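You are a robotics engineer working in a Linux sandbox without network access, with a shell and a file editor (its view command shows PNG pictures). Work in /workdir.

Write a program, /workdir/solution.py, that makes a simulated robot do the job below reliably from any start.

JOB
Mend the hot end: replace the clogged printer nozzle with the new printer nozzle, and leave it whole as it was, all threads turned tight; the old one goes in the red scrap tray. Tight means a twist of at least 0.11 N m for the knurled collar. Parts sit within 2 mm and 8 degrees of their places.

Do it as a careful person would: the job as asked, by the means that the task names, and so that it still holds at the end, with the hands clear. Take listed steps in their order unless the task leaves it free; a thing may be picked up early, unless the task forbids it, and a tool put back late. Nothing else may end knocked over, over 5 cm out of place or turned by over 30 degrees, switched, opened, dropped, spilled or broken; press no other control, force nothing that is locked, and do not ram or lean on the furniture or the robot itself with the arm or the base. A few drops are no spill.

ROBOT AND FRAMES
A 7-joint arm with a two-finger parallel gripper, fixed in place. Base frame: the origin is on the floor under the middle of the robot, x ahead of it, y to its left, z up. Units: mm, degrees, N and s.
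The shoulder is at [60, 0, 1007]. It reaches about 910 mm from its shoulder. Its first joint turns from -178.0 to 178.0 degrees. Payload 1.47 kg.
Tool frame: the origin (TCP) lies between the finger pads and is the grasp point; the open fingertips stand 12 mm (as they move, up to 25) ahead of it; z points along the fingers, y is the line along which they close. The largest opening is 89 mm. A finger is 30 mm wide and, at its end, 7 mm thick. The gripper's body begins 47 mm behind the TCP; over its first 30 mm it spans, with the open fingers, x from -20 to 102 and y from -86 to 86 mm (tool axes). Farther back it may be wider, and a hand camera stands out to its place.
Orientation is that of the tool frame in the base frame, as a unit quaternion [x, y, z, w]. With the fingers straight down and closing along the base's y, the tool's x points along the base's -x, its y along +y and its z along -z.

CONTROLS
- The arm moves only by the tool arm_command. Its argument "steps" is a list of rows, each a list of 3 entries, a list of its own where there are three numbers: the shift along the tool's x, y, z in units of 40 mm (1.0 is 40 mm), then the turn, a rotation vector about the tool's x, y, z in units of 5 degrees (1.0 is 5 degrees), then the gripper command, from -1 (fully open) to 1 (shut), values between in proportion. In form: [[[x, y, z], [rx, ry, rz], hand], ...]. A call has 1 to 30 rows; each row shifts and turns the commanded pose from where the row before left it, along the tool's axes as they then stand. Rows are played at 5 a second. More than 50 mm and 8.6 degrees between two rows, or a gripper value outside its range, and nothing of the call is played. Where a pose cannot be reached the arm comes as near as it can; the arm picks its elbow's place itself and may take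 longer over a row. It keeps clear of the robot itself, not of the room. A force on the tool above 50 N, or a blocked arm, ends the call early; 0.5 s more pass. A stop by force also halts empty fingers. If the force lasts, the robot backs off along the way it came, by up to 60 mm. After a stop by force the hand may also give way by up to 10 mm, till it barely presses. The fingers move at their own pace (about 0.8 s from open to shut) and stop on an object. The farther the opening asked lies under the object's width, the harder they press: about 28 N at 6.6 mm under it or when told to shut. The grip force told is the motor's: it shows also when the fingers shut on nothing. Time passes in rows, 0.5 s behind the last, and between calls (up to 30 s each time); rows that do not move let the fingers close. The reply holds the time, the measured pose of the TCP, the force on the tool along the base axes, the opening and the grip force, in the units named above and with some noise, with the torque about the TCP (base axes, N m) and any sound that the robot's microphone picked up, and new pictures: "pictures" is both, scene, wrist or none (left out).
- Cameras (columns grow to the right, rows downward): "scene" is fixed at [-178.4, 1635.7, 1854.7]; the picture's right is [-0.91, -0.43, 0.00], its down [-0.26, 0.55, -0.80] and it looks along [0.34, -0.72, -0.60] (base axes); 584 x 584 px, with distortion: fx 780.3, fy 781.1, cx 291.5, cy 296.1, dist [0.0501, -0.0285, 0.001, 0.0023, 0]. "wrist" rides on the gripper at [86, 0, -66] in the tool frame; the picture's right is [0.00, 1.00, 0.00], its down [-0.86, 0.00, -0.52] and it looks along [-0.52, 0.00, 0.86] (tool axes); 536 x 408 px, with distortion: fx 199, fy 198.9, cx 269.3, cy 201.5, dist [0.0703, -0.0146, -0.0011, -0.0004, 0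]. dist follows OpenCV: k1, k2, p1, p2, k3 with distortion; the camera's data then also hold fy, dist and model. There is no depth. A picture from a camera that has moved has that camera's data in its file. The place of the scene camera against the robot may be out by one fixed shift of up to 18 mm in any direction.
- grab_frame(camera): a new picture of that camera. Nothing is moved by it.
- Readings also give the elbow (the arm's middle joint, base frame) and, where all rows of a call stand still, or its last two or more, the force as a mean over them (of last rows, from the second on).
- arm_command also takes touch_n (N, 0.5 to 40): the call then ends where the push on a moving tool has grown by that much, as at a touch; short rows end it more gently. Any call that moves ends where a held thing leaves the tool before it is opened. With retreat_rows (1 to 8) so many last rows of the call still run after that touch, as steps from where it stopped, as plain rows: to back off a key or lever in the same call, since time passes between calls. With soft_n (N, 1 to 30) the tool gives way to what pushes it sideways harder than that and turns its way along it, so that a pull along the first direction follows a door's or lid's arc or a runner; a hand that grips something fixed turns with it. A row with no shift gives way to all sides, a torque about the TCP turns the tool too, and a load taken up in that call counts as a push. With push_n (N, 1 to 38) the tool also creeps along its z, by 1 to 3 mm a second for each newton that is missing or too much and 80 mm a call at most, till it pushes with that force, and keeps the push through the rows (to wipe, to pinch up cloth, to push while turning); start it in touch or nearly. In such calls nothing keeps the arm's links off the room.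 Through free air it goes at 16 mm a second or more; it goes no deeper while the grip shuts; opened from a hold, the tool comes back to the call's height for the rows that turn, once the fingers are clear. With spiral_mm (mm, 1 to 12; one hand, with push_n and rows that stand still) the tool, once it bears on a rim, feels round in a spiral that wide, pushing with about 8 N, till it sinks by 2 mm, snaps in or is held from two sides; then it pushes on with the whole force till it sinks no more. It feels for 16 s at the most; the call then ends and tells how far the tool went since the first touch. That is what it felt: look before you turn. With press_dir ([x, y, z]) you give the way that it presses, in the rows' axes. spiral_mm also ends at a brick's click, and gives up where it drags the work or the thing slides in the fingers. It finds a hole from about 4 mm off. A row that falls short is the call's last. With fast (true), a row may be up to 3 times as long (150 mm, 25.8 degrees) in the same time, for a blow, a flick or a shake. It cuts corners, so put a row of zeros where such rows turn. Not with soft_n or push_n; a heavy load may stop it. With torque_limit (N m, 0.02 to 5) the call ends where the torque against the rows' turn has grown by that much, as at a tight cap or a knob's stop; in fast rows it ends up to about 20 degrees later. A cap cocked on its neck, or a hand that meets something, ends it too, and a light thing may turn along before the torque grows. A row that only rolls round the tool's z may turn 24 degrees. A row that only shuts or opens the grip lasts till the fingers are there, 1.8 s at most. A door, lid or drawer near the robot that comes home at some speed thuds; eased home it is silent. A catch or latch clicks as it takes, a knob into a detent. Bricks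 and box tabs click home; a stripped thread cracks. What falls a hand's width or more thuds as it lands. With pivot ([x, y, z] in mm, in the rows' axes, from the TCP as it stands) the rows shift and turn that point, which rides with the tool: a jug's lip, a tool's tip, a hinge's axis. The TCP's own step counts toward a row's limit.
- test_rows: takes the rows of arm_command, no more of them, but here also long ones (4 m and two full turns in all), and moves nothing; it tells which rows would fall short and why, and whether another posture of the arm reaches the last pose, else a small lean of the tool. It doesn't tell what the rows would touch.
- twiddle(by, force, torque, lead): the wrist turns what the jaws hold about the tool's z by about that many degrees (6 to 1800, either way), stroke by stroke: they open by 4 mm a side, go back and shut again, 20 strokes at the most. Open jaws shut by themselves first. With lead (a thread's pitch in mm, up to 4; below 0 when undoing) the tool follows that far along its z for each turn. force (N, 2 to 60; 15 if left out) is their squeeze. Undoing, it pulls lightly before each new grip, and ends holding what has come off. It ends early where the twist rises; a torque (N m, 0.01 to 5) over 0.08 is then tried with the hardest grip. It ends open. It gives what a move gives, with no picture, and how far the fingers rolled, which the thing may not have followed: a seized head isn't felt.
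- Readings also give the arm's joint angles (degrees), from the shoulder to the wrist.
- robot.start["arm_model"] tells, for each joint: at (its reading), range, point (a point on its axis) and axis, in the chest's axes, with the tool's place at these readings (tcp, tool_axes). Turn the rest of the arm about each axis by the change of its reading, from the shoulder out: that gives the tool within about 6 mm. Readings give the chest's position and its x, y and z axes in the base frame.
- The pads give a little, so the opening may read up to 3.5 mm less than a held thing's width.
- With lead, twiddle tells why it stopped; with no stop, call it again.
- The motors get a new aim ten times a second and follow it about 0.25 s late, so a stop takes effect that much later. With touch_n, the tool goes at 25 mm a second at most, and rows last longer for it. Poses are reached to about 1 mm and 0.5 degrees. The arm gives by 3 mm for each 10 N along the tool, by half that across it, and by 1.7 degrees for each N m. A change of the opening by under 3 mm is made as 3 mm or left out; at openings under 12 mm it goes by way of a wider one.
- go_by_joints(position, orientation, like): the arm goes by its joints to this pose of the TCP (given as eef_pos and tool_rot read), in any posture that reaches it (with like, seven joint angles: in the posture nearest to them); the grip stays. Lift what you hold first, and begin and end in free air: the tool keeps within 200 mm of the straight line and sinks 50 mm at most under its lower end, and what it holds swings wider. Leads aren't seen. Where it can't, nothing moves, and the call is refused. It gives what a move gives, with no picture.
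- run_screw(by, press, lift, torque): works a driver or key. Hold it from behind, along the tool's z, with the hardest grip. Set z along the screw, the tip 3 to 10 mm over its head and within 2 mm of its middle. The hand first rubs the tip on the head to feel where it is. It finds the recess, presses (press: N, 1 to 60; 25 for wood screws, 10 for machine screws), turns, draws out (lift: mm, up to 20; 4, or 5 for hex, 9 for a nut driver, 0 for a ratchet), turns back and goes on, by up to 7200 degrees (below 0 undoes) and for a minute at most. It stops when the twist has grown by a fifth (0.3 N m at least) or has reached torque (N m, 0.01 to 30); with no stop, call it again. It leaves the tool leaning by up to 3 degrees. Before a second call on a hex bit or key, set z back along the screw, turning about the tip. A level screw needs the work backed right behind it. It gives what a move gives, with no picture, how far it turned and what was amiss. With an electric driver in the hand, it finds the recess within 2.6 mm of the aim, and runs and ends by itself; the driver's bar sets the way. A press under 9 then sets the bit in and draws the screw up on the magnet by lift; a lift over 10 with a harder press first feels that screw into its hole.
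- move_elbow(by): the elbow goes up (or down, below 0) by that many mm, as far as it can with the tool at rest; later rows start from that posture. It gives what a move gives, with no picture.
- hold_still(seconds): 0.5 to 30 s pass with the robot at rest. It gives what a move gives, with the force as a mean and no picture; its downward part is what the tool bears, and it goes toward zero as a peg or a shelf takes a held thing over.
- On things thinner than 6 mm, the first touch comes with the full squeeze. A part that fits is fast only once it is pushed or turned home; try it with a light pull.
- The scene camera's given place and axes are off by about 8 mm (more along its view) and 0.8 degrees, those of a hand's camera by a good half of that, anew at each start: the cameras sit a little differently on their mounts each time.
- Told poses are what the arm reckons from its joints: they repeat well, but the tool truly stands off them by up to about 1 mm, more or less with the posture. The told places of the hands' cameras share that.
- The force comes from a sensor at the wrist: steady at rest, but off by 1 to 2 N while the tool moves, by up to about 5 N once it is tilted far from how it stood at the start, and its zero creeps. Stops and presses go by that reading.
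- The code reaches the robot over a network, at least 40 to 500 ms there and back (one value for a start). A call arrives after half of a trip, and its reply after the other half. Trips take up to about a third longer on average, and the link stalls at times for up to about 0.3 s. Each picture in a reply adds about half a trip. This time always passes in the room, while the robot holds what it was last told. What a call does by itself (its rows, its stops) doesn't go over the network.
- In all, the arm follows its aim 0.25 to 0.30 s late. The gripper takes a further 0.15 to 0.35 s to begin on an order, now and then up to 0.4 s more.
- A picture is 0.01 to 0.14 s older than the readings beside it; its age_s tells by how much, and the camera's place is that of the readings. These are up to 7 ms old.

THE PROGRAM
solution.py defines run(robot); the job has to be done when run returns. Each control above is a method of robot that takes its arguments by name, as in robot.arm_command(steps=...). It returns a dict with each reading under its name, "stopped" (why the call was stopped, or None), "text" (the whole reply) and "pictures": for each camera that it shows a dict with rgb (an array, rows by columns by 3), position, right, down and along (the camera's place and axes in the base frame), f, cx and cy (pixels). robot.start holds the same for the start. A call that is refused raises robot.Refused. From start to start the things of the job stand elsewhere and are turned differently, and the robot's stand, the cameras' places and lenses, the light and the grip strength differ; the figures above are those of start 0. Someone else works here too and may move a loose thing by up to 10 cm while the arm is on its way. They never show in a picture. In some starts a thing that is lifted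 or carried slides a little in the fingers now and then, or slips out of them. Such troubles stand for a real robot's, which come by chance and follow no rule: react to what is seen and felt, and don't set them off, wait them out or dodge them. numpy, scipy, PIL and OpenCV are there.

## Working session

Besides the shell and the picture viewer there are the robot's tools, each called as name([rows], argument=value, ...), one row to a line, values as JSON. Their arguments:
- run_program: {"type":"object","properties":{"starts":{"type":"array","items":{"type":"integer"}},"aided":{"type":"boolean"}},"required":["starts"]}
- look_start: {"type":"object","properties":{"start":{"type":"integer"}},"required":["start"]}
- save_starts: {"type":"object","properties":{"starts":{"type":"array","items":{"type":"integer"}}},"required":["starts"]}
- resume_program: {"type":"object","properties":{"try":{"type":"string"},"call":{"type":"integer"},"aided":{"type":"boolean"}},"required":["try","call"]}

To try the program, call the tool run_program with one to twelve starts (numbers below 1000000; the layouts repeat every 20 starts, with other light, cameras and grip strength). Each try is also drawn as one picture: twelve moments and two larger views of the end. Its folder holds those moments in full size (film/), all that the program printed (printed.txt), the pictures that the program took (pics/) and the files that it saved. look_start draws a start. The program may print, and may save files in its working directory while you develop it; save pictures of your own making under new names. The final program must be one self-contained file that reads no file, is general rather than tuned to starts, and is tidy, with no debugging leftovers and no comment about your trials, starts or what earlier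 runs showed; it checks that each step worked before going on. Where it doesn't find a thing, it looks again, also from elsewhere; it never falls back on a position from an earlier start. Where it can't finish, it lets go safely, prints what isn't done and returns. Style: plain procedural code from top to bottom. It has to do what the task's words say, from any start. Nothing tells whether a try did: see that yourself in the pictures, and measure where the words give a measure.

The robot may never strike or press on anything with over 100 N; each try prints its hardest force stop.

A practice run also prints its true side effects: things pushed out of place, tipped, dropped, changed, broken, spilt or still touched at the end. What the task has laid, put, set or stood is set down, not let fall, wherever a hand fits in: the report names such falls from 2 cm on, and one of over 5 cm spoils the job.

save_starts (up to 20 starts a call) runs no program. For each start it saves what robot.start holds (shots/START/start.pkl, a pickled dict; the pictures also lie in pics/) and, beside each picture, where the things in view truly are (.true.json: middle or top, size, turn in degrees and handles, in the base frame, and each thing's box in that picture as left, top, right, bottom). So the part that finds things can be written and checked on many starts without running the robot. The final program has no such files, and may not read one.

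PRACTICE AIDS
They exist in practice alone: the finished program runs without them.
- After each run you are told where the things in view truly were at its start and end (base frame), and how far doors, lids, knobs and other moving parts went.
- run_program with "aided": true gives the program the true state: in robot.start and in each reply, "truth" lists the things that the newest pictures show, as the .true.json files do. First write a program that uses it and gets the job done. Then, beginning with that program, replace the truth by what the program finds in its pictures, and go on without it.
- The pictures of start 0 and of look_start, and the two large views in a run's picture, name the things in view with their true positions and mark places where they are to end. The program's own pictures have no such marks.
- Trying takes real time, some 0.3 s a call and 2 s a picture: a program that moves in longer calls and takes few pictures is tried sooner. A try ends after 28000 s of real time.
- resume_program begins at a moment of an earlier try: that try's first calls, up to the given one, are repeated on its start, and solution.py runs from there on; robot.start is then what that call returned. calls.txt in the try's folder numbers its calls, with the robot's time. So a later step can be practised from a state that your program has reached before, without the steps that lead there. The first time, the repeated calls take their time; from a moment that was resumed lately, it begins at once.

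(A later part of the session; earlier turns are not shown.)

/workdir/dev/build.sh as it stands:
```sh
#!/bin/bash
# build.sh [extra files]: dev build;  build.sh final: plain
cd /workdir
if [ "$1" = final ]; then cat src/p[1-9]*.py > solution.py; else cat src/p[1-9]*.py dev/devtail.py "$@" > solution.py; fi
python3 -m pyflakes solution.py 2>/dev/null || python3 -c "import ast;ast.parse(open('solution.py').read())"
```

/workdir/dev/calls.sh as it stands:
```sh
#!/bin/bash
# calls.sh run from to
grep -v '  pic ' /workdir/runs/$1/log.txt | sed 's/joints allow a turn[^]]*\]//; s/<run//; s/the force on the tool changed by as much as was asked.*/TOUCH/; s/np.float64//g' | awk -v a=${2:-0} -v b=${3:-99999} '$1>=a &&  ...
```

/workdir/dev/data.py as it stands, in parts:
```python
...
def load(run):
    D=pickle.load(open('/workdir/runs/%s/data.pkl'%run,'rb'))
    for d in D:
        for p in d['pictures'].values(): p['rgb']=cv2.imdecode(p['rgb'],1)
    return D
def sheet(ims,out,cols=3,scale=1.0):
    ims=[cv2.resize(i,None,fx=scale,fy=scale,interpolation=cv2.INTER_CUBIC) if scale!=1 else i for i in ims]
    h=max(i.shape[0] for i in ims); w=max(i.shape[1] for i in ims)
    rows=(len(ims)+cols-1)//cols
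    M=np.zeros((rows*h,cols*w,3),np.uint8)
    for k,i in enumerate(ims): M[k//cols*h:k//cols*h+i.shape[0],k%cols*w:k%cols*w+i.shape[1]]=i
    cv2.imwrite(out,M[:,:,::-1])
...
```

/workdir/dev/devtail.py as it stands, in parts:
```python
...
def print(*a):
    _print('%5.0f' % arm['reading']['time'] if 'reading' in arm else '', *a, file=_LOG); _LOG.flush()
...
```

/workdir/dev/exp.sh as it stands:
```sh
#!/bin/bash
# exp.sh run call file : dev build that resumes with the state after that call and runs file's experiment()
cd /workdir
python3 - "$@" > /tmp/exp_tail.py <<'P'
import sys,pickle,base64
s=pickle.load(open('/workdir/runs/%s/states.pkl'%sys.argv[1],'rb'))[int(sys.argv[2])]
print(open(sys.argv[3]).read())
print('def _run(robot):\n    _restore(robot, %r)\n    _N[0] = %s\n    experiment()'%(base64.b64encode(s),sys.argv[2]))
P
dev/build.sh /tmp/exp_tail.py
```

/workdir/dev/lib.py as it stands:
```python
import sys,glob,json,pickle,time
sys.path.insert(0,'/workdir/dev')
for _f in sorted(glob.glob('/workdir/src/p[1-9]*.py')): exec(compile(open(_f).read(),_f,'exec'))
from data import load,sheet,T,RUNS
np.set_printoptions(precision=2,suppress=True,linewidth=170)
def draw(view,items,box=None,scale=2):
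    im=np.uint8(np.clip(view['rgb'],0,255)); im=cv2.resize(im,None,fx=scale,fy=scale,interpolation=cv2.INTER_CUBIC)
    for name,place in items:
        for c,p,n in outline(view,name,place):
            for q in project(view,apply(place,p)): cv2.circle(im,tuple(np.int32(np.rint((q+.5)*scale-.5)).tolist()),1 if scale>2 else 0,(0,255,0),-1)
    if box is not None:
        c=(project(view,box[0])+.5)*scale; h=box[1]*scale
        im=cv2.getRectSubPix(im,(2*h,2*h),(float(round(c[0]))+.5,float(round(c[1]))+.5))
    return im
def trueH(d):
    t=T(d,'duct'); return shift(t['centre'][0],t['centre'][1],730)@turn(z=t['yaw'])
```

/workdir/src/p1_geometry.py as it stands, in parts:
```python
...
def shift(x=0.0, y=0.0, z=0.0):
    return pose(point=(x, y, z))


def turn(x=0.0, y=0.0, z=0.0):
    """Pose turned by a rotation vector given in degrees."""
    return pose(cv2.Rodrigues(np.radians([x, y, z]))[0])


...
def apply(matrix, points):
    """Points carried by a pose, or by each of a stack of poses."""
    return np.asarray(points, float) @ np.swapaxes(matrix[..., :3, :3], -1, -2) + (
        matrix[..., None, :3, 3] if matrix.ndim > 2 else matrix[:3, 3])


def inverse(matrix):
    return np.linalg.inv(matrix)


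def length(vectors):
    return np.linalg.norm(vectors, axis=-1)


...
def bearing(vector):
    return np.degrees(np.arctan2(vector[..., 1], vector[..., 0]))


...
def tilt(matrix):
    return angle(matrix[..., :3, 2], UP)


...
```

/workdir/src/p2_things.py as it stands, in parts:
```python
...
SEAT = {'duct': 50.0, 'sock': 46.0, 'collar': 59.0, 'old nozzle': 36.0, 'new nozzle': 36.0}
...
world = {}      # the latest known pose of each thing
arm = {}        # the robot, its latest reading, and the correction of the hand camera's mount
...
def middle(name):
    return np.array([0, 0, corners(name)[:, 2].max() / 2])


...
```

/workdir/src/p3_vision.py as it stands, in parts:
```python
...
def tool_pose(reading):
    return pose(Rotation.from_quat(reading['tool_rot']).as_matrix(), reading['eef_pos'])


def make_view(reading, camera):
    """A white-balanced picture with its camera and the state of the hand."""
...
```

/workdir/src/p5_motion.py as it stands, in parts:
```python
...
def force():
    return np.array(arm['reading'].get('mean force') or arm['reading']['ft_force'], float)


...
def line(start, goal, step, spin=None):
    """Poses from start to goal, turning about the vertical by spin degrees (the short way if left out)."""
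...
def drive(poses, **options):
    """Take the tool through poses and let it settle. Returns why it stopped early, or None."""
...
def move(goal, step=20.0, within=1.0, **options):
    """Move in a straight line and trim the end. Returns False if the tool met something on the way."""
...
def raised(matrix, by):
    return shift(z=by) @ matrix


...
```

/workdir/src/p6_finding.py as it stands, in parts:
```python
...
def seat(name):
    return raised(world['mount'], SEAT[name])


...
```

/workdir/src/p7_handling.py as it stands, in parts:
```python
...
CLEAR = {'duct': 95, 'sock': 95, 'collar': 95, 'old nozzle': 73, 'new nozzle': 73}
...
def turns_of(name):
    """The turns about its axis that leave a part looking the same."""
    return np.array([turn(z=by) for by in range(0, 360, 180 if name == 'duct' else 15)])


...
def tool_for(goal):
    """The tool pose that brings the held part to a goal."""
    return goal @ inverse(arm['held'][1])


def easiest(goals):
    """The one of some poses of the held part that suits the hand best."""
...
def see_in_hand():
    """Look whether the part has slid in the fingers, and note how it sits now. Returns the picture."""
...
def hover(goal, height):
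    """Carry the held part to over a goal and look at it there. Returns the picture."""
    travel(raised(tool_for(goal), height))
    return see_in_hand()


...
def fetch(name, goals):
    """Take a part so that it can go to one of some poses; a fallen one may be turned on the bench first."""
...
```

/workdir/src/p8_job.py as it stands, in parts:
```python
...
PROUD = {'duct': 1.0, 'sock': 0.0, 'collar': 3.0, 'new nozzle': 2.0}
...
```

```bash
cd /workdir; dev/calls.sh 028_start3 745 900 210 | grep -v 'snap<snap' | head -75
```

```text
  745   call 296 drive<lower<insert<put_on 16 {'touch_n': 4} [-0.4 -0.1 81.9] F [-2.5, -2.19, 4.89] gap 35.6 19.6 stopped in row 16: TOUCH
  748 insert sock 0 -0.6 [-0.1  0.  -0.6]
  748   call 297 set_gap<let_go<insert<put_on 1  [-0.4 -0.1 81.9] F [0.03, -0.17, -0.11] gap 58.1 0.0 
  750   call 298 drive<move<let_go<insert 5  [ -0.4   0.  110.1] F [0.03, -0.21, -0.28] gap 58.1 0.0 
  751   call 300 drive<travel<seen_on_axis<put_on 7  [  0.3   0.2 134.9] F [-0.13, -0.4, 0.23] gap 58.1 0.0 
  754 on axis sock [0.85 0.85 0.23 0.12 0.15 0.28 0.28 0.28 0.05 0.05] [-0.1  0.1 -0.8]
  754 take duct 0.0 tilt 0 lean 0.0 [-0.   0.  42.9] 70
  754   call 303 drive<travel<reach_round<take 12  [-130.4    0.7   67.5] F [0.18, -0.21, -0.25] gap 58.1 0.0 
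  757   call 304 set_gap<reach_round<take<fetch 1  [-130.4    0.6   67.5] F [-0.05, -0.24, -0.01] gap 69.9 0.0 
  759 refit duct 0.97 [ 0.2 -0.1 -0.1]
  759   call 306 drive<move<reach_round<take 9 {'touch_n': 4} [-129.6    0.7   42.9] F [-0.3, -0.2, -0.11] gap 69.9 0.1 
  762 refit duct 0.96 [-0.  -0.3  0.1]
  762   call 308 set_gap<take<fetch<put_on 1  [-129.6    0.7   43.2] F [-0.36, -0.22, -0.05] gap 47.5 27.6 
  765   call 310 drive<travel<hover<insert 17  [  0.4  -0.3 138. ] F [0.0, -0.11, -0.48] gap 47.5 27.1 
  770 in hand duct 0.97 0.5 [-0.4  0.   0.3] [-0.2 -0.  -0.2]
  770   call 312 drive<lower<insert<put_on 26 {'touch_n': 4} [  0.3  -0.2 101.1] F [-0.1, -0.5, 0.5] gap 47.5 27.2 stopped in row 22: TOUCH
  775   call 313 drive<lower<insert<put_on 7 {'touch_n': 4} [  0.3  -0.1 101.2] F [-0.1, -0.4, 0.4] gap 47.5 27.7 stopped in row 3: TOUCH
  776 early duct 6.8 [-0.1 -0.3  6.8]
  776   call 314 feel_for_hole<insert<put_on<press_on 5 {'push_n': 5, 'spiral_mm': 4, 'press_dir': [0.0014204019737585735, 0.0014083985767972336, 0.9999979994338396]} [ 1.9 -6.  97. ] F [-0.36, -0.63, 4.52] gap
  793   call 315 drive<lower<insert<put_on 5 {'touch_n': 4} [ 2.1 -6.1 96.7] F [0.3, 0.4, 0.7] gap 47.5 27.0 stopped in row 3: TOUCH
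  794 insert duct 0 2.3 [-6.1 -2.1  2.3]
  794   call 316 set_gap<let_go<insert<put_on 1  [ 2.7 -6.7 96.4] F [0.16, 0.18, -0.16] gap 70.5 0.0 
  795   call 317 drive<move<let_go<insert 5  [  2.6  -6.3 122.4] F [-0.11, -0.1, -0.32] gap 70.5 0.0 
  797   call 319 drive<travel<seen_on_axis<put_on 7  [  0.3   0.1 134.6] F [-0.17, -0.07, -0.11] gap 70.5 0.1 
  800 on axis duct [0.17 0.14 0.11 0.03 0.05 0.06 0.06 0.04 0.01] [-0.2  0.   0.1]
  800 Trying to press on the duct: the duct does not sit in its place.
  800   call 321 set_gap<free_hand<carry_out<experiment 1  [  0.3   0.  134.7] F [-0.16, 0.04, -0.31] gap 76.4 0.1 
  801   call 322 drive<free_hand<carry_out<experiment 3  [  0.3   0.1 134.7] F [-0.18, 0.08, -0.31] gap 76.4 0.1 
  802   call 323 set_gap<locate<locate<take_stock 1  [  0.3   0.1 134.7] F [-0.14, 0.06, -0.28] gap 88.8 0.1 
  803   call 325 drive<travel<seen_on_axis<locate 7  [  0.3  -0.1 135.8] F [0.05, -0.18, -0.48] gap 88.8 0.0 
  806 on axis duct [0.18 0.13 0.1  0.04 0.05 0.06 0.06 0.05 0.  ] [-0.4  0.   0.1]
  806   call 328 drive<travel<look_at<lookouts 17  [-37.9 -74.2 203.5] F [0.39, 0.54, -0.68] gap 88.8 0.0 
  811   call 331 drive<travel<look_at<inspect 17  [ 20.7  -0.2 180.2] F [-0.24, 0.28, -0.26] gap 88.8 0.1 
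  817   call 334 drive<travel<look_at<inspect 21  [ -0.3 -24.3 179.1] F [0.74, 0.52, -0.61] gap 88.8 0.0 
  822 inspect duct [ 0.  0. 80.] [(0.86, 1, 31), (0.86, 1, 26), (0.86, 1, 29), (0.86, 1, 32)]
  822 LOCATED duct (array([ 1., -5., 67.]), 1) true (array([ 1., -6., 67.]), 1)
  822   call 337 drive<travel<press_on<carry_out 21  [ -0.2  -0.1 131.5] F [-0.18, 0.36, -0.26] gap 88.8 0.1 
  848   call 338 set_gap<press_on<carry_out<experiment 1  [ -0.2  -0.1 131.6] F [-0.19, 0.4, -0.24] gap 20.8 0.1 
  850   call 339 drive<lower<press_on<carry_out 14 {'touch_n': 3} [ -0.1  -0.1 109.8] F [-0.11, -0.23, 1.44] gap 20.8 0.7 
  854   call 340 drive<press_on<carry_out<experiment 3  [ -0.1   0.  109.7] F [-0.84, -0.76, 4.16] gap 20.8 0.1 
  855   call 341 drive<press_on<carry_out<experiment 3  [ -0.1  -0.1 109.7] F [-0.83, -0.48, 6.9] gap 20.8 0.3 
  856   call 342 drive<press_on<carry_out<experiment 3  [ -0.1  -0.1 109.7] F [-1.59, -1.03, 8.92] gap 20.8 0.4 
  857   call 343 drive<press_on<carry_out<experiment 3  [ -0.1  -0.1 109.7] F [-1.48, -0.64, 11.64] gap 21.3 0.2 
  858   call 344 drive<press_on<carry_out<experiment 3  [ -0.1  -0.1 109.7] F [-2.02, -1.09, 13.44] gap 21.3 0.5 
  860   call 345 drive<press_on<carry_out<experiment 3  [ -0.1  -0.1 109.7] F [-2.11, -0.83, 16.26] gap 21.3 0.1 
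  861   call 346 drive<press_on<carry_out<experiment 3  [ -0.1  -0.1 109.7] F [-2.58, -1.31, 18.02] gap 21.3 0.9 
  862   call 347 drive<press_on<carry_out<experiment 3  [ -0.1  -0.4 109.7] F [-2.2, -2.01, 20.87] gap 21.6 1.2 
  863   call 348 drive<press_on<carry_out<experiment 3  [ -0.1  -0.4 109.7] F [-2.44, -2.46, 22.47] gap 21.6 1.1 
  864   call 349 drive<press_on<carry_out<experiment 3  [ -0.1  -0.6 109.7] F [-2.48, -2.09, 25.21] gap 21.9 1.8 
  866   call 350 drive<press_on<carry_out<experiment 3  [ -0.1  -1.8 109.7] F [-3.5, -1.48, 26.67] gap 21.6 8.2 
  867   call 351 drive<press_on<carry_out<experiment 3  [-71.4 117.6 228.3] F [1.16, 0.43, -0.47] gap 29.2 14.4 heard: thud
  869   call 352 drive<press_on<carry_out<experiment 3  [-71.4 117.7 227.5] F [1.07, 0.4, -1.07] gap 29.2 13.7 heard: thud
  870   call 353 drive<press_on<carry_out<experiment 3  [-71.5 117.7 225.7] F [1.04, 0.31, -1.14] gap 29.2 14.6 
  871   call 354 drive<press_on<carry_out<experiment 3  [-71.6 117.6 224.7] F [1.22, 0.17, -1.3] gap 29.2 14.5 
  872   call 355 drive<press_on<carry_out<experiment 3  [-71.3 117.6 223.2] F [0.92, 0.5, -1.06] gap 29.2 14.5 
  874   call 356 drive<press_on<carry_out<experiment 3  [-71.3 117.5 221.1] F [1.26, 0.41, -1.03] gap 29.2 14.5 
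  875   call 357 drive<press_on<carry_out<experiment 3  [-71.3 117.5 220. ] F [1.1, 0.25, -0.83] gap 29.2 14.6 
  876   call 358 drive<press_on<carry_out<experiment 3  [-71.2 117.4 219. ] F [1.11, 0.5, -0.95] gap 29.2 14.1 
  877   call 359 drive<press_on<carry_out<experiment 3  [-70.9 116.7 216.9] F [1.05, 0.62, -1.08] gap 29.2 14.3 
  878   call 360 drive<press_on<carry_out<experiment 3  [-70.6 116.7 216.1] F [1.13, 0.41, -0.92] gap 29.2 14.7 
  880   call 361 drive<press_on<carry_out<experiment 3  [-70.8 116.7 214. ] F [1.03, 0.59, -1.15] gap 29.2 14.6 
  881   call 362 drive<press_on<carry_out<experiment 3  [-70.7 116.7 213.2] F [0.93, 0.49, -0.92] gap 29.2 14.4 
  882   call 363 drive<press_on<carry_out<experiment 3  [-70.8 116.8 210.9] F [1.06, 0.15, -1.1] gap 29.2 14.4 
  883   call 364 drive<press_on<carry_out<experiment 3  [-70.7 116.7 210.2] F [0.83, 0.13, -0.78] gap 29.2 14.0 
  884   call 365 drive<press_on<carry_out<experiment 3  [-70.1 116.1 208. ] F [0.76, 0.22, -0.69] gap 29.2 14.5 
  885   call 366 drive<press_on<carry_out<experiment 3  [-70.  115.9 206.8] F [0.72, 0.37, -0.66] gap 29.2 14.4 
  886   call 367 drive<press_on<carry_out<experiment 3  [-70.3 116.2 204.8] F [0.88, 0.2, -0.94] gap 29.2 15.1 
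  888   call 368 drive<press_on<carry_out<experiment 3  [-70.4 116.1 203.8] F [0.94, 0.01, -1.02] gap 29.2 14.4 
  889   call 369 drive<press_on<carry_out<experiment 3  [-69.5 115.6 202. ] F [0.94, 0.05, -0.93] gap 29.2 14.7 
  890 press False [ 0.9  0.  -0.9] [115.8  69.2  90.5]
  890   call 370 drive<move<press_on<carry_out 10  [  0.6   0.6 131.5] F [-0.34, -0.16, -0.01] gap 29.2 14.9 
  893   call 371 set_gap<press_on<carry_out<experiment 1  [  0.6   0.7 131.6] F [-0.21, 0.01, 0.03] gap 88.8 0.1 
  894   call 373 drive<travel<seen_on_axis<press_on 7  [  0.   -0.3 134.7] F [-0.46, 0.38, -0.18] gap 88.8 0.1 
  897 on axis duct [0.06 0.08 0.07 0.07 0.07 0.08 0.08 0.08 0.01] [-0.   0.  28.6]
  897 Trying to press on the duct: the duct has not snapped home.
```

View /workdir/runs/028_start3/film.png

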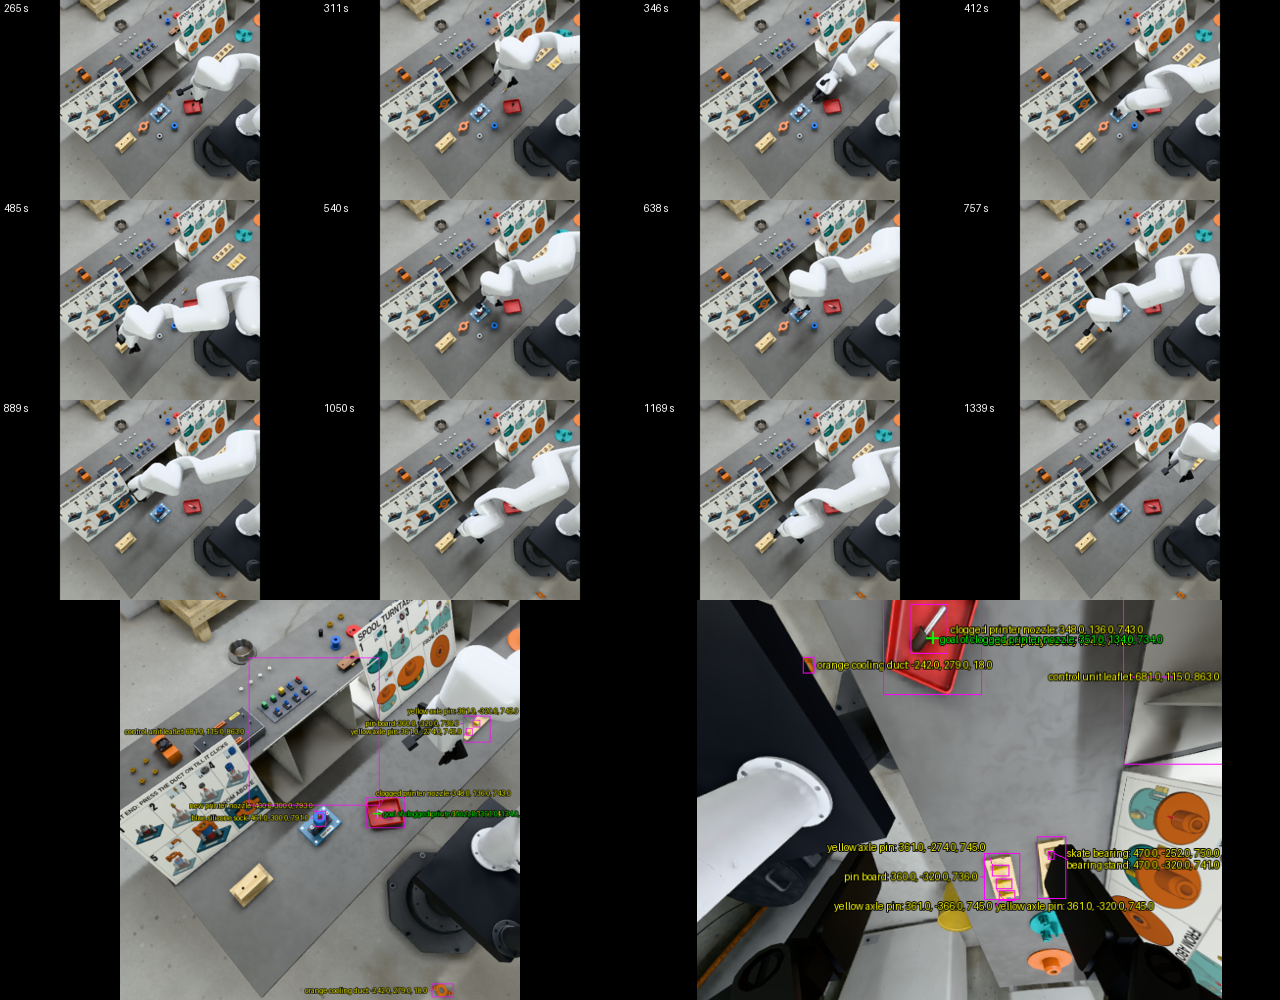

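```bash
cd /workdir; grep -h -A3 'early ' runs/0*/log.txt runs/019*/printed.txt | grep -v '  call \|  pic \|^--' | grep 'early\|insert' | cut -c1-70 | head -60; echo; grep -h 'insert duct' runs/01[3-9]*/log.txt runs/019*/printed.txt runs/02*/log.txt | cut -c1-60 | head -30; grep 'call 31[234] ' runs/028_start3/log.txt | cut -c150-600
```

```text
  463 early sock 24.3 [ 0.3  0.4 24.3]
  472 insert sock -0.4 [ 0.  -1.1 -0.4]
  286 early new nozzle 10.4 [ 0.2  0.1 10.4]
  289 insert new nozzle -0.9 [-0.  -0.7 -0.9]
  434 early sock 24.8 [ 0.1  0.3 24.8]
  439 insert sock -0.1 [-0.3  0.3 -0.1]
  469 early duct 6.7 [ 0.2 -0.2  7.7]
  472 insert duct -0.3 [-0.1 -0.6  0.7]
  861 early new nozzle 7.1 [0.2 0.  7.1]
  866 insert new nozzle 0.0 [ 0.  -0.5  0. ]
  954 early sock 23.9 [ 0.6 -0.4 23.9]
  958 insert sock 0 -1.1 [ 0.7 -0.4 -1.1]
  599 early new nozzle 27.4 [ 0.3  0.3 27.4]
  606 insert new nozzle 0 -2.8 [-0.3  1.6 -2.8]
  776 early duct 6.8 [-0.1 -0.3  6.8]
  794 insert duct 0 2.3 [-6.1 -2.1  2.3]
early new nozzle 29.8 [ 0.9  0.4 29.8]
early new nozzle 29.0 [ 0.  -0.1 29. ]
early new nozzle 9.4 [0.4 0.4 9.4]
insert new nozzle -0.9 [ 1.1  1.  -0.9]
early duct 7.2 [-0.1  0.3  8.2]
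insert duct -0.2 [-1.2  0.3  0.8]

  554 insert duct 8.1 [-0.3 -0.7  0.3] [-0.2 -0.2  7.5]
  506 insert duct 0.1 [-0.1  0.1  1.1]
  472 insert duct -0.3 [-0.1 -0.6  0.7]
  559 insert duct -0.2 [-0.4 -0.3  0.8]
insert duct -0.2 [-1.2  0.3  0.8]
insert duct 0.1 [ 0.2 -0.1  1.1]
 1135 insert duct 0 -0.5 [-0.3 -0.2 -0.5]
  794 insert duct 0 2.3 [-6.1 -2.1  2.3]
e tool changed by as much as was asked; the commanded pose now lies on the row's line, as far along as the tool got
tool changed by as much as was asked; the commanded pose now lies on the row's line, as far along as the tool got
999979994338396]} [ 1.9 -6.  97. ] F [-0.36, -0.63, 4.52] gap 47.5 27.0 the tool went since the first touch: [-6.2, -1.7, -4.3]
```

```bash
cd /workdir; cat dev/u4.py; grep -n '  pic ' runs/028_start3/log.txt | awk '$1!=""' | sed 's/^[0-9]*://' | awk '$1>=745 && $1<=830'
```

```text
from lib import *
import sys
D=load(sys.argv[1]); ims=[]
for i in map(int,sys.argv[2].split(',')):
    d=D[i]; arm['mount']=d['mount']; world.clear(); world.update(d['world'])
    v=make_view(d,'wrist'); im=draw(v,[(k,p) for k,p in world.items() if k in sys.argv[3:]],scale=1)
    cv2.putText(im,'%d %s'%(i,d['tag']),(3,400),0,.5,(255,0,0),1); ims.append(im)
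sheet(ims,'m.png',3)
  754   pic 52 seen_on_axis<put_on
  759   pic 53 reach_round<take
  762   pic 54 reach_round<take
  770   pic 55 see_in_hand<hover
  800   pic 56 seen_on_axis<put_on
  806   pic 57 seen_on_axis<locate
  811   pic 58 look_at<lookouts
  817   pic 59 look_at<inspect
  822   pic 60 look_at<inspect
```

```bash
cd /workdir/dev; python3 - <<'P'
from lib import *
D=load('028_start3'); ims=[]
for i in (54,55,56,59,60):
    d=D[i]; arm['mount']=d['mount']; world.clear(); world.update(d['world'])
    v=make_view(d,'wrist'); c=apply(world['duct'],middle('duct')) if i==54 else apply(world['mount'],(0,0,85))
    ims.append(draw(v,[],(c,70),scale=3))
    print(i,[(t['name'][:12],np.round(apply(inverse(world['mount']),t['centre']),1),t.get('yaw'),t.get('tilt')) for t in d.get('truth',[]) if 'centre' in t and ('duct' in t['name'] or 'sock' in t['name'] or 'new' in t['name'])], bearing(world['mount'][:3,0]))
sheet(ims,'m.png',3)
P
ls /workdir/m.png /workdir/dev/m.png
```

```text
54 [('new printer ', array([-0.5, -0.8, 62.2]), -136.0, 0), ('blue silicon', array([-1.5, -0.8, 60.2]), -83.0, 0), ('orange cooli', array([-130.5,   -0.2,   17.2]), -90.0, 0)] -90.16366389618581
55 [('new printer ', array([-0.5, -0.8, 62.2]), -136.0, 0), ('blue silicon', array([-1.5, -0.8, 60.2]), -83.0, 0), ('orange cooli', array([ -0.5,  -0.8, 112.2]), -90.0, 0)] -90.16366389618581
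56 [('new printer ', array([-0.5, -0.8, 62.2]), -137.0, 0), ('blue silicon', array([-0.5, -0.8, 60.2]), -81.0, 0), ('orange cooli', array([ 0.5, -5.8, 67.2]), -80.0, 1)] -90.16366389618581
59 [('new printer ', array([-0.5, -0.8, 62.2]), -137.0, 0), ('blue silicon', array([-0.5, -0.8, 60.2]), -81.0, 0), ('orange cooli', array([ 0.5, -5.8, 67.2]), -80.0, 1)] -90.16366389618581
60 [('new printer ', array([-0.5, -0.8, 62.2]), -137.0, 0), ('blue silicon', array([-0.5, -0.8, 60.2]), -81.0, 0), ('orange cooli', array([ 0.5, -5.8, 67.2]), -80.0, 1)] -90.16366389618581
/workdir/dev/m.pngls: cannot access '/workdir/m.png': No such file or directory
```

View /workdir/dev/m.png

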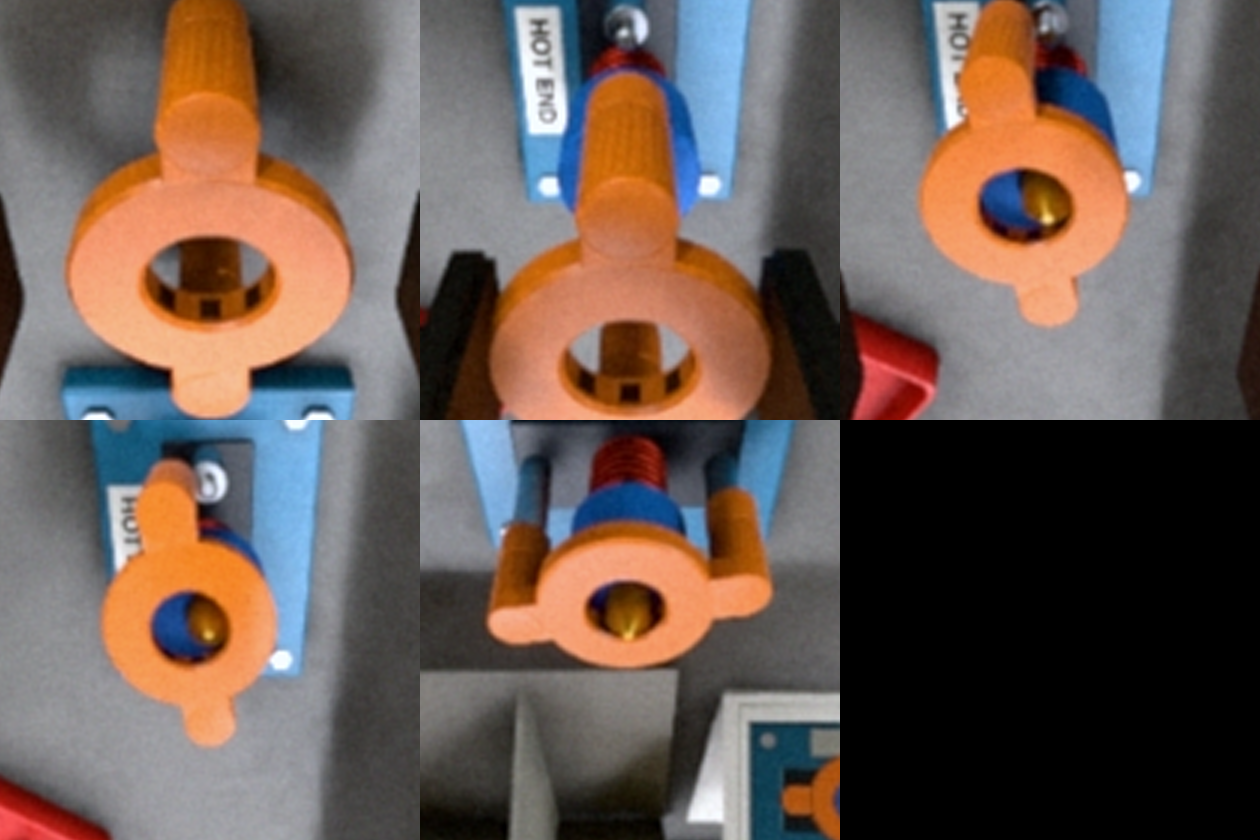

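```bash
cd /workdir; cat > /tmp/x.py <<'P'
def experiment():
    arm['failed'] = []
    name = 'duct'
    goal = easiest(raised(seat(name), PROUD[name]) @ turns_of(name)); tool = tool_for(goal); M = world['mount']
    loc = lambda: np.round(M[:3, :3].T @ (arm['tool'] - tool)[:3, 3], 1)
    for dx, dy, dw in [(0,0,0),(0,0,0),(-1,0,0),(1,0,0),(0,-1,0),(0,1,0),(-2,0,0),(2,0,0),(0,-2,0),(0,2,0),(0,0,2),(0,0,-2),(0,0,4),(0,0,-4),(-3,0,0),(0,-3,0)]:
        over = M @ shift(dx, dy) @ turn(z=dw) @ inverse(M) @ raised(tool, 13)
        move(over, within=0.5); out = [loc()[:2]]
        for push in (4, 8, 12):
            drive(line(arm['tool'], raised(arm['tool'], tool[2, 3] + 1 - arm['tool'][2, 3]), 2.0), touch_n=push)
            out += [push, loc(), np.round(M[:3, :3].T @ force())]
            if arm['tool'][2, 3] < tool[2, 3] + 2.5: break
        print('EXP', (dx, dy, dw), *out)
        move(raised(arm['tool'], over[2, 3] - arm['tool'][2, 3]), step=6, within=3)
P
dev/exp.sh 028_start3 311 /tmp/x.py; grep 'call 31[01] ' runs/028_start3/log.txt | cut -c1-100
```

```text
  765   call 310 drive<travel<hover<insert 17  [  0.4  -0.3 138. ] F [0.0, -0.11, -0.48] gap 47.5 27
  769   call 311 snap<snap<see_in_hand<hover 1  [  0.4  -0.2 138.1] F [-0.04, -0.08, -0.48] gap 47.5
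```

resume_program(try="028_start3", call=311)

```text
start 3: the program ran to its end; ended at 715 s after 2 calls; force stops 0; side effects: none; picture: runs/029_start3/film.png
truly, at the start (base frame, mm): new printer nozzle middle [506.0, 177.0, 756.0], turned 8.0 degrees; blue silicone sock middle [460.0, 300.0, 791.0], turned -90.0 degrees; orange cooling duct middle [460.0, 300.0, 798.0], turned -90.0 degrees; clogged printer nozzle middle [460.0, 300.0, 793.0], turned -90.0 degrees; red scrap tray top [351.0, 134.0, 734.0], turned -126.0 degrees; red scrap tray middle [351.0, 134.0, 741.0], turned -126.0 degrees; nozzle stand middle [470.0, 560.0, 748.0], turned -90.0 degrees
truly, at the end (base frame, mm): blue silicone sock middle [341.0, 300.0, 744.0], turned -86.0 degrees; knurled collar middle [361.0, 400.0, 736.0], turned -91.0 degrees; orange cooling duct middle [461.0, 430.0, 748.0], turned -90.0 degrees; clogged printer nozzle middle [350.0, 135.0, 742.0], turned 86.0 degrees; red scrap tray top [351.0, 134.0, 734.0], turned -126.0 degrees; red scrap tray middle [351.0, 134.0, 741.0], turned -126.0 degrees; nozzle stand middle [470.0, 560.0, 748.0], turned -90.0 degrees; control unit leaflet middle [681.0, 115.0, 863.0], turned 90.0 degrees; hot end leaflet middle [700.0, 528.0, 850.0], turned -92.0 degrees; power supply middle [890.0, 300.0, 758.0], turned 90.0 degrees; stepper driver middle [859.0, 116.0, 749.0], turned 90.0 degrees
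e
    stopped = drive(line(arm['tool'], goal, step), **options)
  File "solution.py", line 627, in drive
    check_hold()
    ~~~~~~~~~~^^
  File "solution.py", line 598, in check_hold
    raise RuntimeError(f'the {name} slipped out of the fingers')
RuntimeError: the duct slipped out of the fingers
```

```bash
cd /workdir; sed -n '95,99p;286,345p' runs/028_start3/calls.txt | tr '\n' ';'; echo; dev/calls.sh 028_start3 625 745 90 | grep call
```

```text
95 264.5 s arm_command;96 265.5 s arm_command;97 266.5 s test_rows;98 272.9 s arm_command;99 273.6 s arm_command;286 729.5 s arm_command;287 730.3 s arm_command;288 732.9 s arm_command;289 734.1 s arm_command;290 734.9 s arm_command;291 736.5 s arm_command;292 736.6 s test_rows;293 740.4 s arm_command;294 741.2 s arm_command;295 744.8 s arm_command;296 748.5 s arm_command;297 749.6 s arm_command;298 751.2 s arm_command;299 751.3 s test_rows;300 753.3 s arm_command;301 754.0 s arm_command;302 754.3 s test_rows;303 757.3 s arm_command;304 758.5 s arm_command;305 759.3 s arm_command;306 761.7 s arm_command;307 762.5 s arm_command;308 764.6 s arm_command;309 764.8 s test_rows;310 768.7 s arm_command;311 769.5 s arm_command;312 774.6 s arm_command;313 775.7 s arm_command;314 792.9 s arm_command;315 794.0 s arm_command;316 795.1 s arm_command;317 796.7 s arm_command;318 796.8 s test_rows;319 798.8 s arm_command;320 799.5 s arm_command;321 800.9 s arm_command;322 802.0 s arm_command;323 803.2 s arm_command;324 803.3 s test_rows;325 805.3 s arm_command;326 806.0 s arm_command;327 806.3 s test_rows;328 810.3 s arm_command;329 811.0 s arm_command;330 812.0 s test_rows;331 816.0 s arm_command;332 816.7 s arm_command;333 816.9 s test_rows;334 821.7 s arm_command;335 822.4 s arm_command;336 843.8 s test_rows;337 848.5 s arm_command;338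 850.3 s arm_command;339 853.7 s arm_command;340 854.9 s arm_command;341 856.0 s arm_command;342 857.2 s arm_command;343 858.4 s arm_command;344 859.6 s arm_command;345 860.7 s arm_command;
  627   call 268 snap<snap<see_in_hand<hover 1  [  0.4   0.1 123.7] F [0.41, 0.03, -0.95] 
  628   call 269 drive<lower<insert<put_on 21 {'touch_n': 4} [ 0.4  0.3 92.2] F [-0.9, 0.2
  632   call 270 set_gap<let_go<insert<put_on 1  [ 0.3  0.4 92.3] F [-0.25, 0.1, -0.04] ga
  634   call 271 drive<move<let_go<insert 5  [ -0.1   0.1 114.7] F [0.19, 0.08, -0.31] gap
  635   call 273 drive<travel<seen_on_axis<put_on 7  [  0.4  -0.5 134.4] F [0.03, 0.27, -0
  637   call 274 snap<snap<seen_on_axis<put_on 1  [  0.4  -0.5 134.3] F [0.09, 0.28, -0.36
  638   call 276 drive<travel<reach_round<twist_collar 7  [ -0.7   0.5 113. ] F [0.24, -0.
  640   call 277 set_gap<reach_round<twist_collar<screw_on 1  [ -0.7   0.5 113. ] F [0.12,
  642   call 278 drive<move<reach_round<twist_collar 8 {'touch_n': 4} [ 1.  -0.2 89.6] F [
  644   call 279 drive<move<reach_round<twist_collar 3 {'touch_n': 4} [-0.1  0.7 89.5] F [
  645   call 280 twist_collar<screw_on<carry_out<experiment 0 {'by': 1440, 'lead': 1.0, 'f
  718   call 282 drive<travel<seen_on_axis<screw_on 24  [  0.2   0.2 135. ] F [0.12, -0.35
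  724   call 283 snap<snap<seen_on_axis<screw_on 1  [  0.2   0.1 135. ] F [0.14, -0.4, -0.
  724   call 285 drive<travel<reach_round<take 13  [  -0.2 -118.    64.2] F [0.06, -0.06, 
  728   call 286 set_gap<reach_round<take<fetch 1  [  -0.8 -118.9   64.2] F [0.03, -0.22, 
  730   call 287 snap<snap<reach_round<take 1  [  -0.8 -118.9   64.2] F [0.06, -0.24, -0.0
  730   call 288 drive<move<reach_round<take 10 {'touch_n': 4} [   0.3 -117.9   36.7] F [-
  733   call 289 drive<move<reach_round<take 3 {'touch_n': 4} [   0.1 -119.3   35.8] F [0.
  734   call 290 snap<snap<reach_round<take 1  [   0.1 -119.3   35.8] F [0.12, -0.16, -0.1
  735   call 291 set_gap<take<fetch<put_on 1  [  -0.  -119.2   36. ] F [0.16, -0.14, 0.12]
  736   call 293 drive<travel<hover<insert 16  [ -0.3   0.1 131.7] F [0.15, 0.18, -0.7] ga
  740   call 294 snap<snap<see_in_hand<hover 1  [ -0.3   0.1 131.7] F [0.08, 0.24, -0.67] 
  741   call 295 drive<lower<insert<put_on 29 {'touch_n': 4} [ -0.6   0.2 107.3] F [0.2, -
  745   call 296 drive<lower<insert<put_on 16 {'touch_n': 4} [-0.4 -0.1 81.9] F [-2.5, -2.
```

```bash
cd /workdir; for r in 015_start3 015_start6 015_start10 017_start0 017_start1 018_start2 018_start5 018_start9 018_start11 018_start13; do echo "$r: $(grep -B6 'insert duct\|early duct' runs/$r/log.txt | grep 'call\|duct' | grep -v 'lower<\|feel' | tail -4 | cut -c1-75 | tr '\n' '|')"; done
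```

```text
015_start3:   462 in hand duct 0.97 0.8 [-0.5  0.   0.3] [-0.2 -0.3 -0. ]|  462   call 171 drive<move<insert<put_on 3  [  0.2   0.4 138.5] F [0.01, 0|  469 early duct 6.7 [ 0.2 -0.2  7.7]|  472 insert duct -0.3 [-0.1 -0.6  0.7]|
015_start6:   547   call 210 drive<travel<hover<insert 22  [  0.2  -8.4 127.4] F [0.75,|  552   call 211 snap<snap<see_in_hand<hover 1  [  0.2  -8.5 127.6] F [0.74|  553 in hand duct 0.98 1.3 [-0.2 -0.  -0. ] [-0.  -2.5 -0.4]|  559 insert duct -0.2 [-0.4 -0.3  0.8]|
015_start10:   497 in hand duct 0.9 0.3 [-0.1  0.1 -0. ] [-0.   0.3 -0.1]|  497   call 171 drive<move<insert<put_on 3  [  1.6  -0.1 137.3] F [0.0, -0|  499   call 172 drive<move<insert<put_on 3  [  0.9  -0.3 138. ] F [0.15, -|  506 insert duct 0.1 [-0.1  0.1  1.1]|
017_start0: 
017_start1: 
018_start2: 
018_start5: 
018_start9: 
018_start11: 
018_start13: 
```

```bash
cd /workdir; sed -i "s/    arm\['failed'\] = \[\]/    arm['failed'] = []; arm['dropped'] = None; arm.setdefault('opening', 70)/" /tmp/x.py; dev/exp.sh 015_start3 171 /tmp/x.py; python3 -c "
import pickle
s=pickle.load(open('/workdir/runs/015_start3/states.pkl','rb'))[171]; w,a=pickle.loads(s); print(a.keys(), a['held'])"
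```

```text
dict_keys(['tool', 'grip', 'held', 'heading', 'mount', 'shoulder', 'failed', 'heard', 'opening']) ('duct', array([[-9.99998681e-01, -8.06057934e-04,  1.41041325e-03,
         2.01329106e-01],
       [-8.08058478e-04,  9.99998668e-01, -1.41841560e-03,
         2.45385898e-02],
       [-1.40926805e-03, -1.41955342e-03, -9.99997999e-01,
         4.34604498e+01],
       [ 0.00000000e+00,  0.00000000e+00,  0.00000000e+00,
         1.00000000e+00]]), 48)
```

resume_program(try="015_start3", call=171, aided=true)

```text
start 3: the program ran to its end; ended at 489 s after 1 calls; force stops 0; side effects: he nozzle is still touched; picture: runs/030_start3/film.png
truly, at the start (base frame, mm): new printer nozzle middle [506.0, 177.0, 756.0], turned 8.0 degrees; blue silicone sock middle [460.0, 300.0, 791.0], turned -90.0 degrees; orange cooling duct middle [460.0, 300.0, 798.0], turned -90.0 degrees; clogged printer nozzle middle [460.0, 300.0, 793.0], turned -90.0 degrees; red scrap tray top [351.0, 134.0, 734.0], turned -126.0 degrees; red scrap tray middle [351.0, 134.0, 741.0], turned -126.0 degrees; nozzle stand middle [470.0, 560.0, 748.0], turned -90.0 degrees
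truly, at the end (base frame, mm): new printer nozzle middle [460.0, 300.0, 792.0], turned -17.0 degrees; blue silicone sock middle [340.0, 300.0, 744.0], turned -84.0 degrees; knurled collar middle [460.0, 300.0, 796.0], turned -110.0 degrees; orange cooling duct middle [475.0, 425.0, 748.0], turned -87.0 degrees; clogged printer nozzle middle [350.0, 134.0, 760.0], turned -114.0 degrees; red scrap tray top [351.0, 134.0, 734.0], turned -126.0 degrees; red scrap tray middle [351.0, 134.0, 741.0], turned -126.0 degrees; nozzle stand middle [470.0, 560.0, 748.0], turned -90.0 degrees; control unit leaflet middle [681.0, 115.0, 863.0], turned 90.0 degrees; hot end leaflet middle [700.0, 528.0, 850.0], turned -92.0 degrees; power supply middle [890.0, 300.0, 758.0], turned 90.0 degrees; stepper driver middle [859.0, 116.0, 749.0], turned 90.0 degrees
e
    stopped = drive(line(arm['tool'], goal, step), **options)
  File "solution.py", line 627, in drive
    check_hold()
    ~~~~~~~~~~^^
  File "solution.py", line 598, in check_hold
    raise RuntimeError(f'the {name} slipped out of the fingers')
RuntimeError: the duct slipped out of the fingers
```

```bash
cd /workdir; cat > /tmp/probe.py <<'P'
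def probe(name, top, offsets, pushes=(4, 8, 12)):
    goals = raised(seat(name), PROUD[name]) @ turns_of(name)
    fetch(name, goals)
    goal = easiest(goals); hover(goal, CLEAR[name] - SEAT[name] - PROUD[name]); tool = tool_for(goal); M = world['mount']
    loc = lambda: np.round(M[:3, :3].T @ (arm['tool'] - tool)[:3, 3], 1)
    for dx, dy, dw in offsets:
        over = M @ shift(dx, dy) @ turn(z=dw) @ inverse(M) @ raised(tool, top)
        move(over, within=0.5); out = [loc()[:2]]
        for push in pushes:
            drive(line(arm['tool'], raised(arm['tool'], tool[2, 3] + 1 - arm['tool'][2, 3]), 2.0), touch_n=push)
            out += [push, loc(), np.round(M[:3, :3].T @ force())]
            if arm['tool'][2, 3] < tool[2, 3] + 2.5: break
        print('EXP', name, (dx, dy, dw), *out)
        move(raised(arm['tool'], over[2, 3] - arm['tool'][2, 3]), step=6, within=3)
    see_in_hand()
    return goals
P
cat /tmp/probe.py - > /tmp/x.py <<'P'
def experiment():
    arm['failed'] = []; arm['dropped'] = None
    probe('duct', 13, [(0,0,0),(0,0,0),(-1,0,0),(1,0,0),(0,-1,0),(0,1,0),(-2,0,0),(2,0,0),(0,-2,0),(0,2,0),(0,0,2),(0,0,-2),(0,0,4),(0,0,-4),(-3,0,0),(0,-3,0),(0,3,0),(0,0,0)])
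P
dev/exp.sh 015_start3 96 /tmp/x.py
```

```text
(no output)
```

resume_program(try="015_start3", call=96, aided=true)

```text
start 3: the program ran to its end; ended at 473 s after 148 calls; force stops 0; side effects: he duct is still touched; picture: runs/031_start3/film.png
truly, at the start (base frame, mm): new printer nozzle middle [506.0, 177.0, 756.0], turned 8.0 degrees; blue silicone sock middle [460.0, 300.0, 791.0], turned -90.0 degrees; orange cooling duct middle [460.0, 300.0, 798.0], turned -90.0 degrees; clogged printer nozzle middle [460.0, 300.0, 793.0], turned -90.0 degrees; red scrap tray top [351.0, 134.0, 734.0], turned -126.0 degrees; red scrap tray middle [351.0, 134.0, 741.0], turned -126.0 degrees; nozzle stand middle [470.0, 560.0, 748.0], turned -90.0 degrees
truly, at the end (base frame, mm): new printer nozzle middle [506.0, 177.0, 756.0], turned 8.0 degrees; blue silicone sock middle [341.0, 300.0, 744.0], turned -86.0 degrees; knurled collar middle [361.0, 400.0, 736.0], turned -91.0 degrees; orange cooling duct middle [461.0, 302.0, 815.0], turned -83.0 degrees; clogged printer nozzle middle [350.0, 134.0, 760.0], turned -114.0 degrees; red scrap tray top [351.0, 134.0, 734.0], turned -126.0 degrees; red scrap tray middle [351.0, 134.0, 741.0], turned -126.0 degrees; nozzle stand middle [470.0, 560.0, 748.0], turned -90.0 degrees; control unit leaflet middle [681.0, 115.0, 863.0], turned 90.0 degrees; hot end leaflet middle [700.0, 528.0, 850.0], turned -92.0 degrees; power supply middle [890.0, 300.0, 758.0], turned 90.0 degrees; stepper driver middle [859.0, 116.0, 749.0], turned 90.0 degrees
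```

```bash
cd /workdir; r=$(ls runs | tail -1); echo $r; grep 'EXP\|in hand\|Error' runs/$r/log.txt | grep -v '  call' | cut -c1-200 | sed 's/  */ /g'
```

```text
031_start3
 284 in hand duct 0.9 1.6 [-1. 0. 0.8] [-0.2 -0.4 -0.1]
 293 EXP duct (0, 0, 0) [-0.1 0.2] 4 [-0.2 0.5 6.6] [-1. 1. 0.] 8 [-0.3 0.6 6.6] [-1. 1. 1.] 12 [-2.5 1.1 4.3] [-2. 0. 5.]
 304 EXP duct (0, 0, 0) [-0.3 -0.1] 4 [0.1 0.3 6.6] [-0. 0. 1.] 8 [-0.4 0.5 6.3] [ 2. -0. 8.] 12 [-2.8 1.3 3.5] [-2. -0. 5.]
 314 EXP duct (-1, 0, 0) [-1.3 0.2] 4 [-2.5 1.2 3.6] [-0. 0. 0.] 8 [-2.9 1.4 3.3] [-0. -0. 3.] 12 [-2.8 1.3 3.3] [ 1. -1. 7.]
 325 EXP duct (1, 0, 0) [ 0.9 -0.4] 4 [ 0.7 -0.2 9.6] [0. 0. 0.] 8 [-0.2 0.8 5.6] [-3. 2. -1.] 12 [-1.3 1.1 4.6] [-3. 0. 5.]
 337 EXP duct (0, -1, 0) [-0.4 -1. ] 4 [ 0.3 -0.5 6.8] [-0. 0. 0.] 8 [-0.4 -0.1 6.3] [-0. 0. 1.] 12 [-0.7 0.4 6.1] [ 3. -3. 10.]
 346 EXP duct (0, 1, 0) [0.1 0.8] 4 [-0.6 1.1 5.5] [-1. 1. -0.] 8 [-1.8 1.1 4.2] [-2. -2. 5.] 12 [-2.7 1.3 2.9] [-2. -2. 8.]
 356 EXP duct (-2, 0, 0) [-2.2 0.3] 4 [-1.9 -0.2 7.8] [-0. 0. 0.] 8 [-2.4 0.6 6.7] [-0. 0. 1.] 12 [-3.2 1.4 6.5] [ 2. -2. 11.]
 368 EXP duct (2, 0, 0) [2.5 0. ] 4 [2.2 0.7 6.6] [-1. 0. 0.] 8 [1.9 0.8 6.4] [-1. 0. 1.] 12 [-0.4 1.6 4.9] [-2. -0. 7.]
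 376 EXP duct (0, -2, 0) [-0.1 -2.2] 4 [-0. -1.8 6.8] [-0. -0. 0.] 8 [-0.1 -1.4 6.3] [-0. -0. 0.] 12 [-0. -1.5 6.3] [ 3. -4. 11.]
 387 EXP duct (0, 2, 0) [-0.1 1.9] 4 [-0.9 2.1 5.4] [-0. -0. 1.] 8 [-1.4 2.2 3.7] [-2. -1. 5.] 12 [-2.5 2.3 2.4] [-3. -2. 6.]
 396 EXP duct (0, 0, 2) [-0.1 -0.2] 4 [-0.2 0.7 6.7] [-0. 0. -0.] 8 [-0.4 1.2 6.2] [-0. 0. 0.] 12 [-1.1 1.9 6.2] [ 2. -3. 10.]
 405 EXP duct (0, 0, -2) [ 0.3 -0.2] 4 [-0.4 0.5 5.6] [-0. 0. 0.] 8 [-0.4 0.7 5.4] [ 0. -1. 7.] 12 [-2.5 1.7 1.8] [-1. 0. 9.]
 413 EXP duct (0, 0, 4) [-0. -0.2] 4 [0.1 0.2 7.9] [ 0. 0. -0.] 8 [-0.3 1. 5.8] [ 0. -0. 0.] 12 [-0.5 1.9 5.5] [ 3. -3. 10.]
 422 EXP duct (0, 0, -4) [-0.1 -0.2] 4 [-0.3 -0.2 5.2] [0. 0. 1.] 8 [-0.2 -0.2 5.1] [ 3. -3. 8.] 12 [-0.2 0. 5. ] [ 3. -3. 8.]
 434 EXP duct (-3, 0, 0) [-3.4 -0.1] 4 [-3.1 -0.4 5.7] [0. 0. 0.] 8 [-3.6 0.3 5.4] [0. 0. 1.] 12 [-4.4 0.8 5.5] [ 2. -2. 8.]
 447 EXP duct (0, -3, 0) [-0.7 -2.5] 4 [-1.1 -2.4 5.5] [ 0. -0. 0.] 8 [-1.4 -2.1 5.5] [ 1. -0. 1.] 12 [-1.8 -1.5 5.5] [ 2. -2. 8.]
 458 EXP duct (0, 3, 0) [-0.1 3.9] 4 [-1.1 3.5 4.9] [0. 0. 0.] 8 [-1.1 3.5 4.9] [ 3. -2. 8.] 12 [-1.1 3.6 4.9] [ 3. -3. 8.]
 470 EXP duct (0, 0, 0) [ 0.4 -0.1] 4 [-0. 0.1 5.4] [0. 0. 0.] 8 [-0.1 0.1 5.3] [ 0. -0. 0.] 12 [-0.8 1.1 5.2] [ 2. -2. 8.]
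 473 in hand duct 0.46 2.9 [-0.3 -0.1 -2.2] [ 0.2 -0.8 1.1]
```

```bash
cd /workdir/dev; python3 - <<'P'
from lib import *
ims=[]
D=load('027_start3')
sel=[i for i,d in enumerate(D) if 'duct' in d['world'] and tilt(d['world']['duct'])>170 and d['tag'].startswith('reach_round') and length((tool_pose(d)-d['world']['duct'])[:2,3])<30]
for i in sel[:2]:
    d=D[i]; arm['mount']=d['mount']; v=make_view(d,'wrist'); ims.append(draw(v,[],(apply(d['world']['duct'],(0,0,0)),70),scale=3))
sel=[i for i,d in enumerate(D) if d['tag'].startswith('reach_round<twist')or d['tag'].startswith('seen_on_axis<screw')]
for i in sel[:1]:
    d=D[i]; arm['mount']=d['mount']; v=make_view(d,'wrist'); ims.append(draw(v,[],(apply(d['world']['mount'],(0,0,55)),42),scale=5))
D=load('031_start3')
for i in (len(D)-3,len(D)-2,len(D)-1):
    d=D[i]; arm['mount']=d['mount']; v=make_view(d,'wrist'); ims.append(draw(v,[('duct',tool_pose(d)@d['held'][1])] if d['held'] else [('duct',d['world']['duct'])],(apply(tool_pose(d),(0,0,25)),70),scale=3))
    print(i,d['tag'],np.round(apply(inverse(d['world']['mount']),tool_pose(d)[:3,3]),1),[(t['centre'],t['yaw']) for t in d.get('truth',[]) if 'duct' in t['name']], d['world']['mount'][:3,3], bearing(d['world']['mount'][:3,0]), bearing(d['world']['duct'][:3,0]))
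sheet(ims,'m.png',3)
P
```

```text
1 reach_round<take [-130.6   -0.1   42.8] [([461.0, 430.0, 748.0], -90.0)] [460.78 299.52 730.84] -90.16366389618581 -90.42130835234168
2 see_in_hand<hover [  0.3  -0.5 138.1] [([460.0, 300.0, 843.0], -90.0)] [460.78 299.52 730.84] -90.16366389618581 -90.35964956078642
3 see_in_hand<probe [ -0.6   0.8 107.4] [([461.0, 302.0, 815.0], -83.0)] [460.78 299.52 730.84] -90.16366389618581 -90.35964956078642
```

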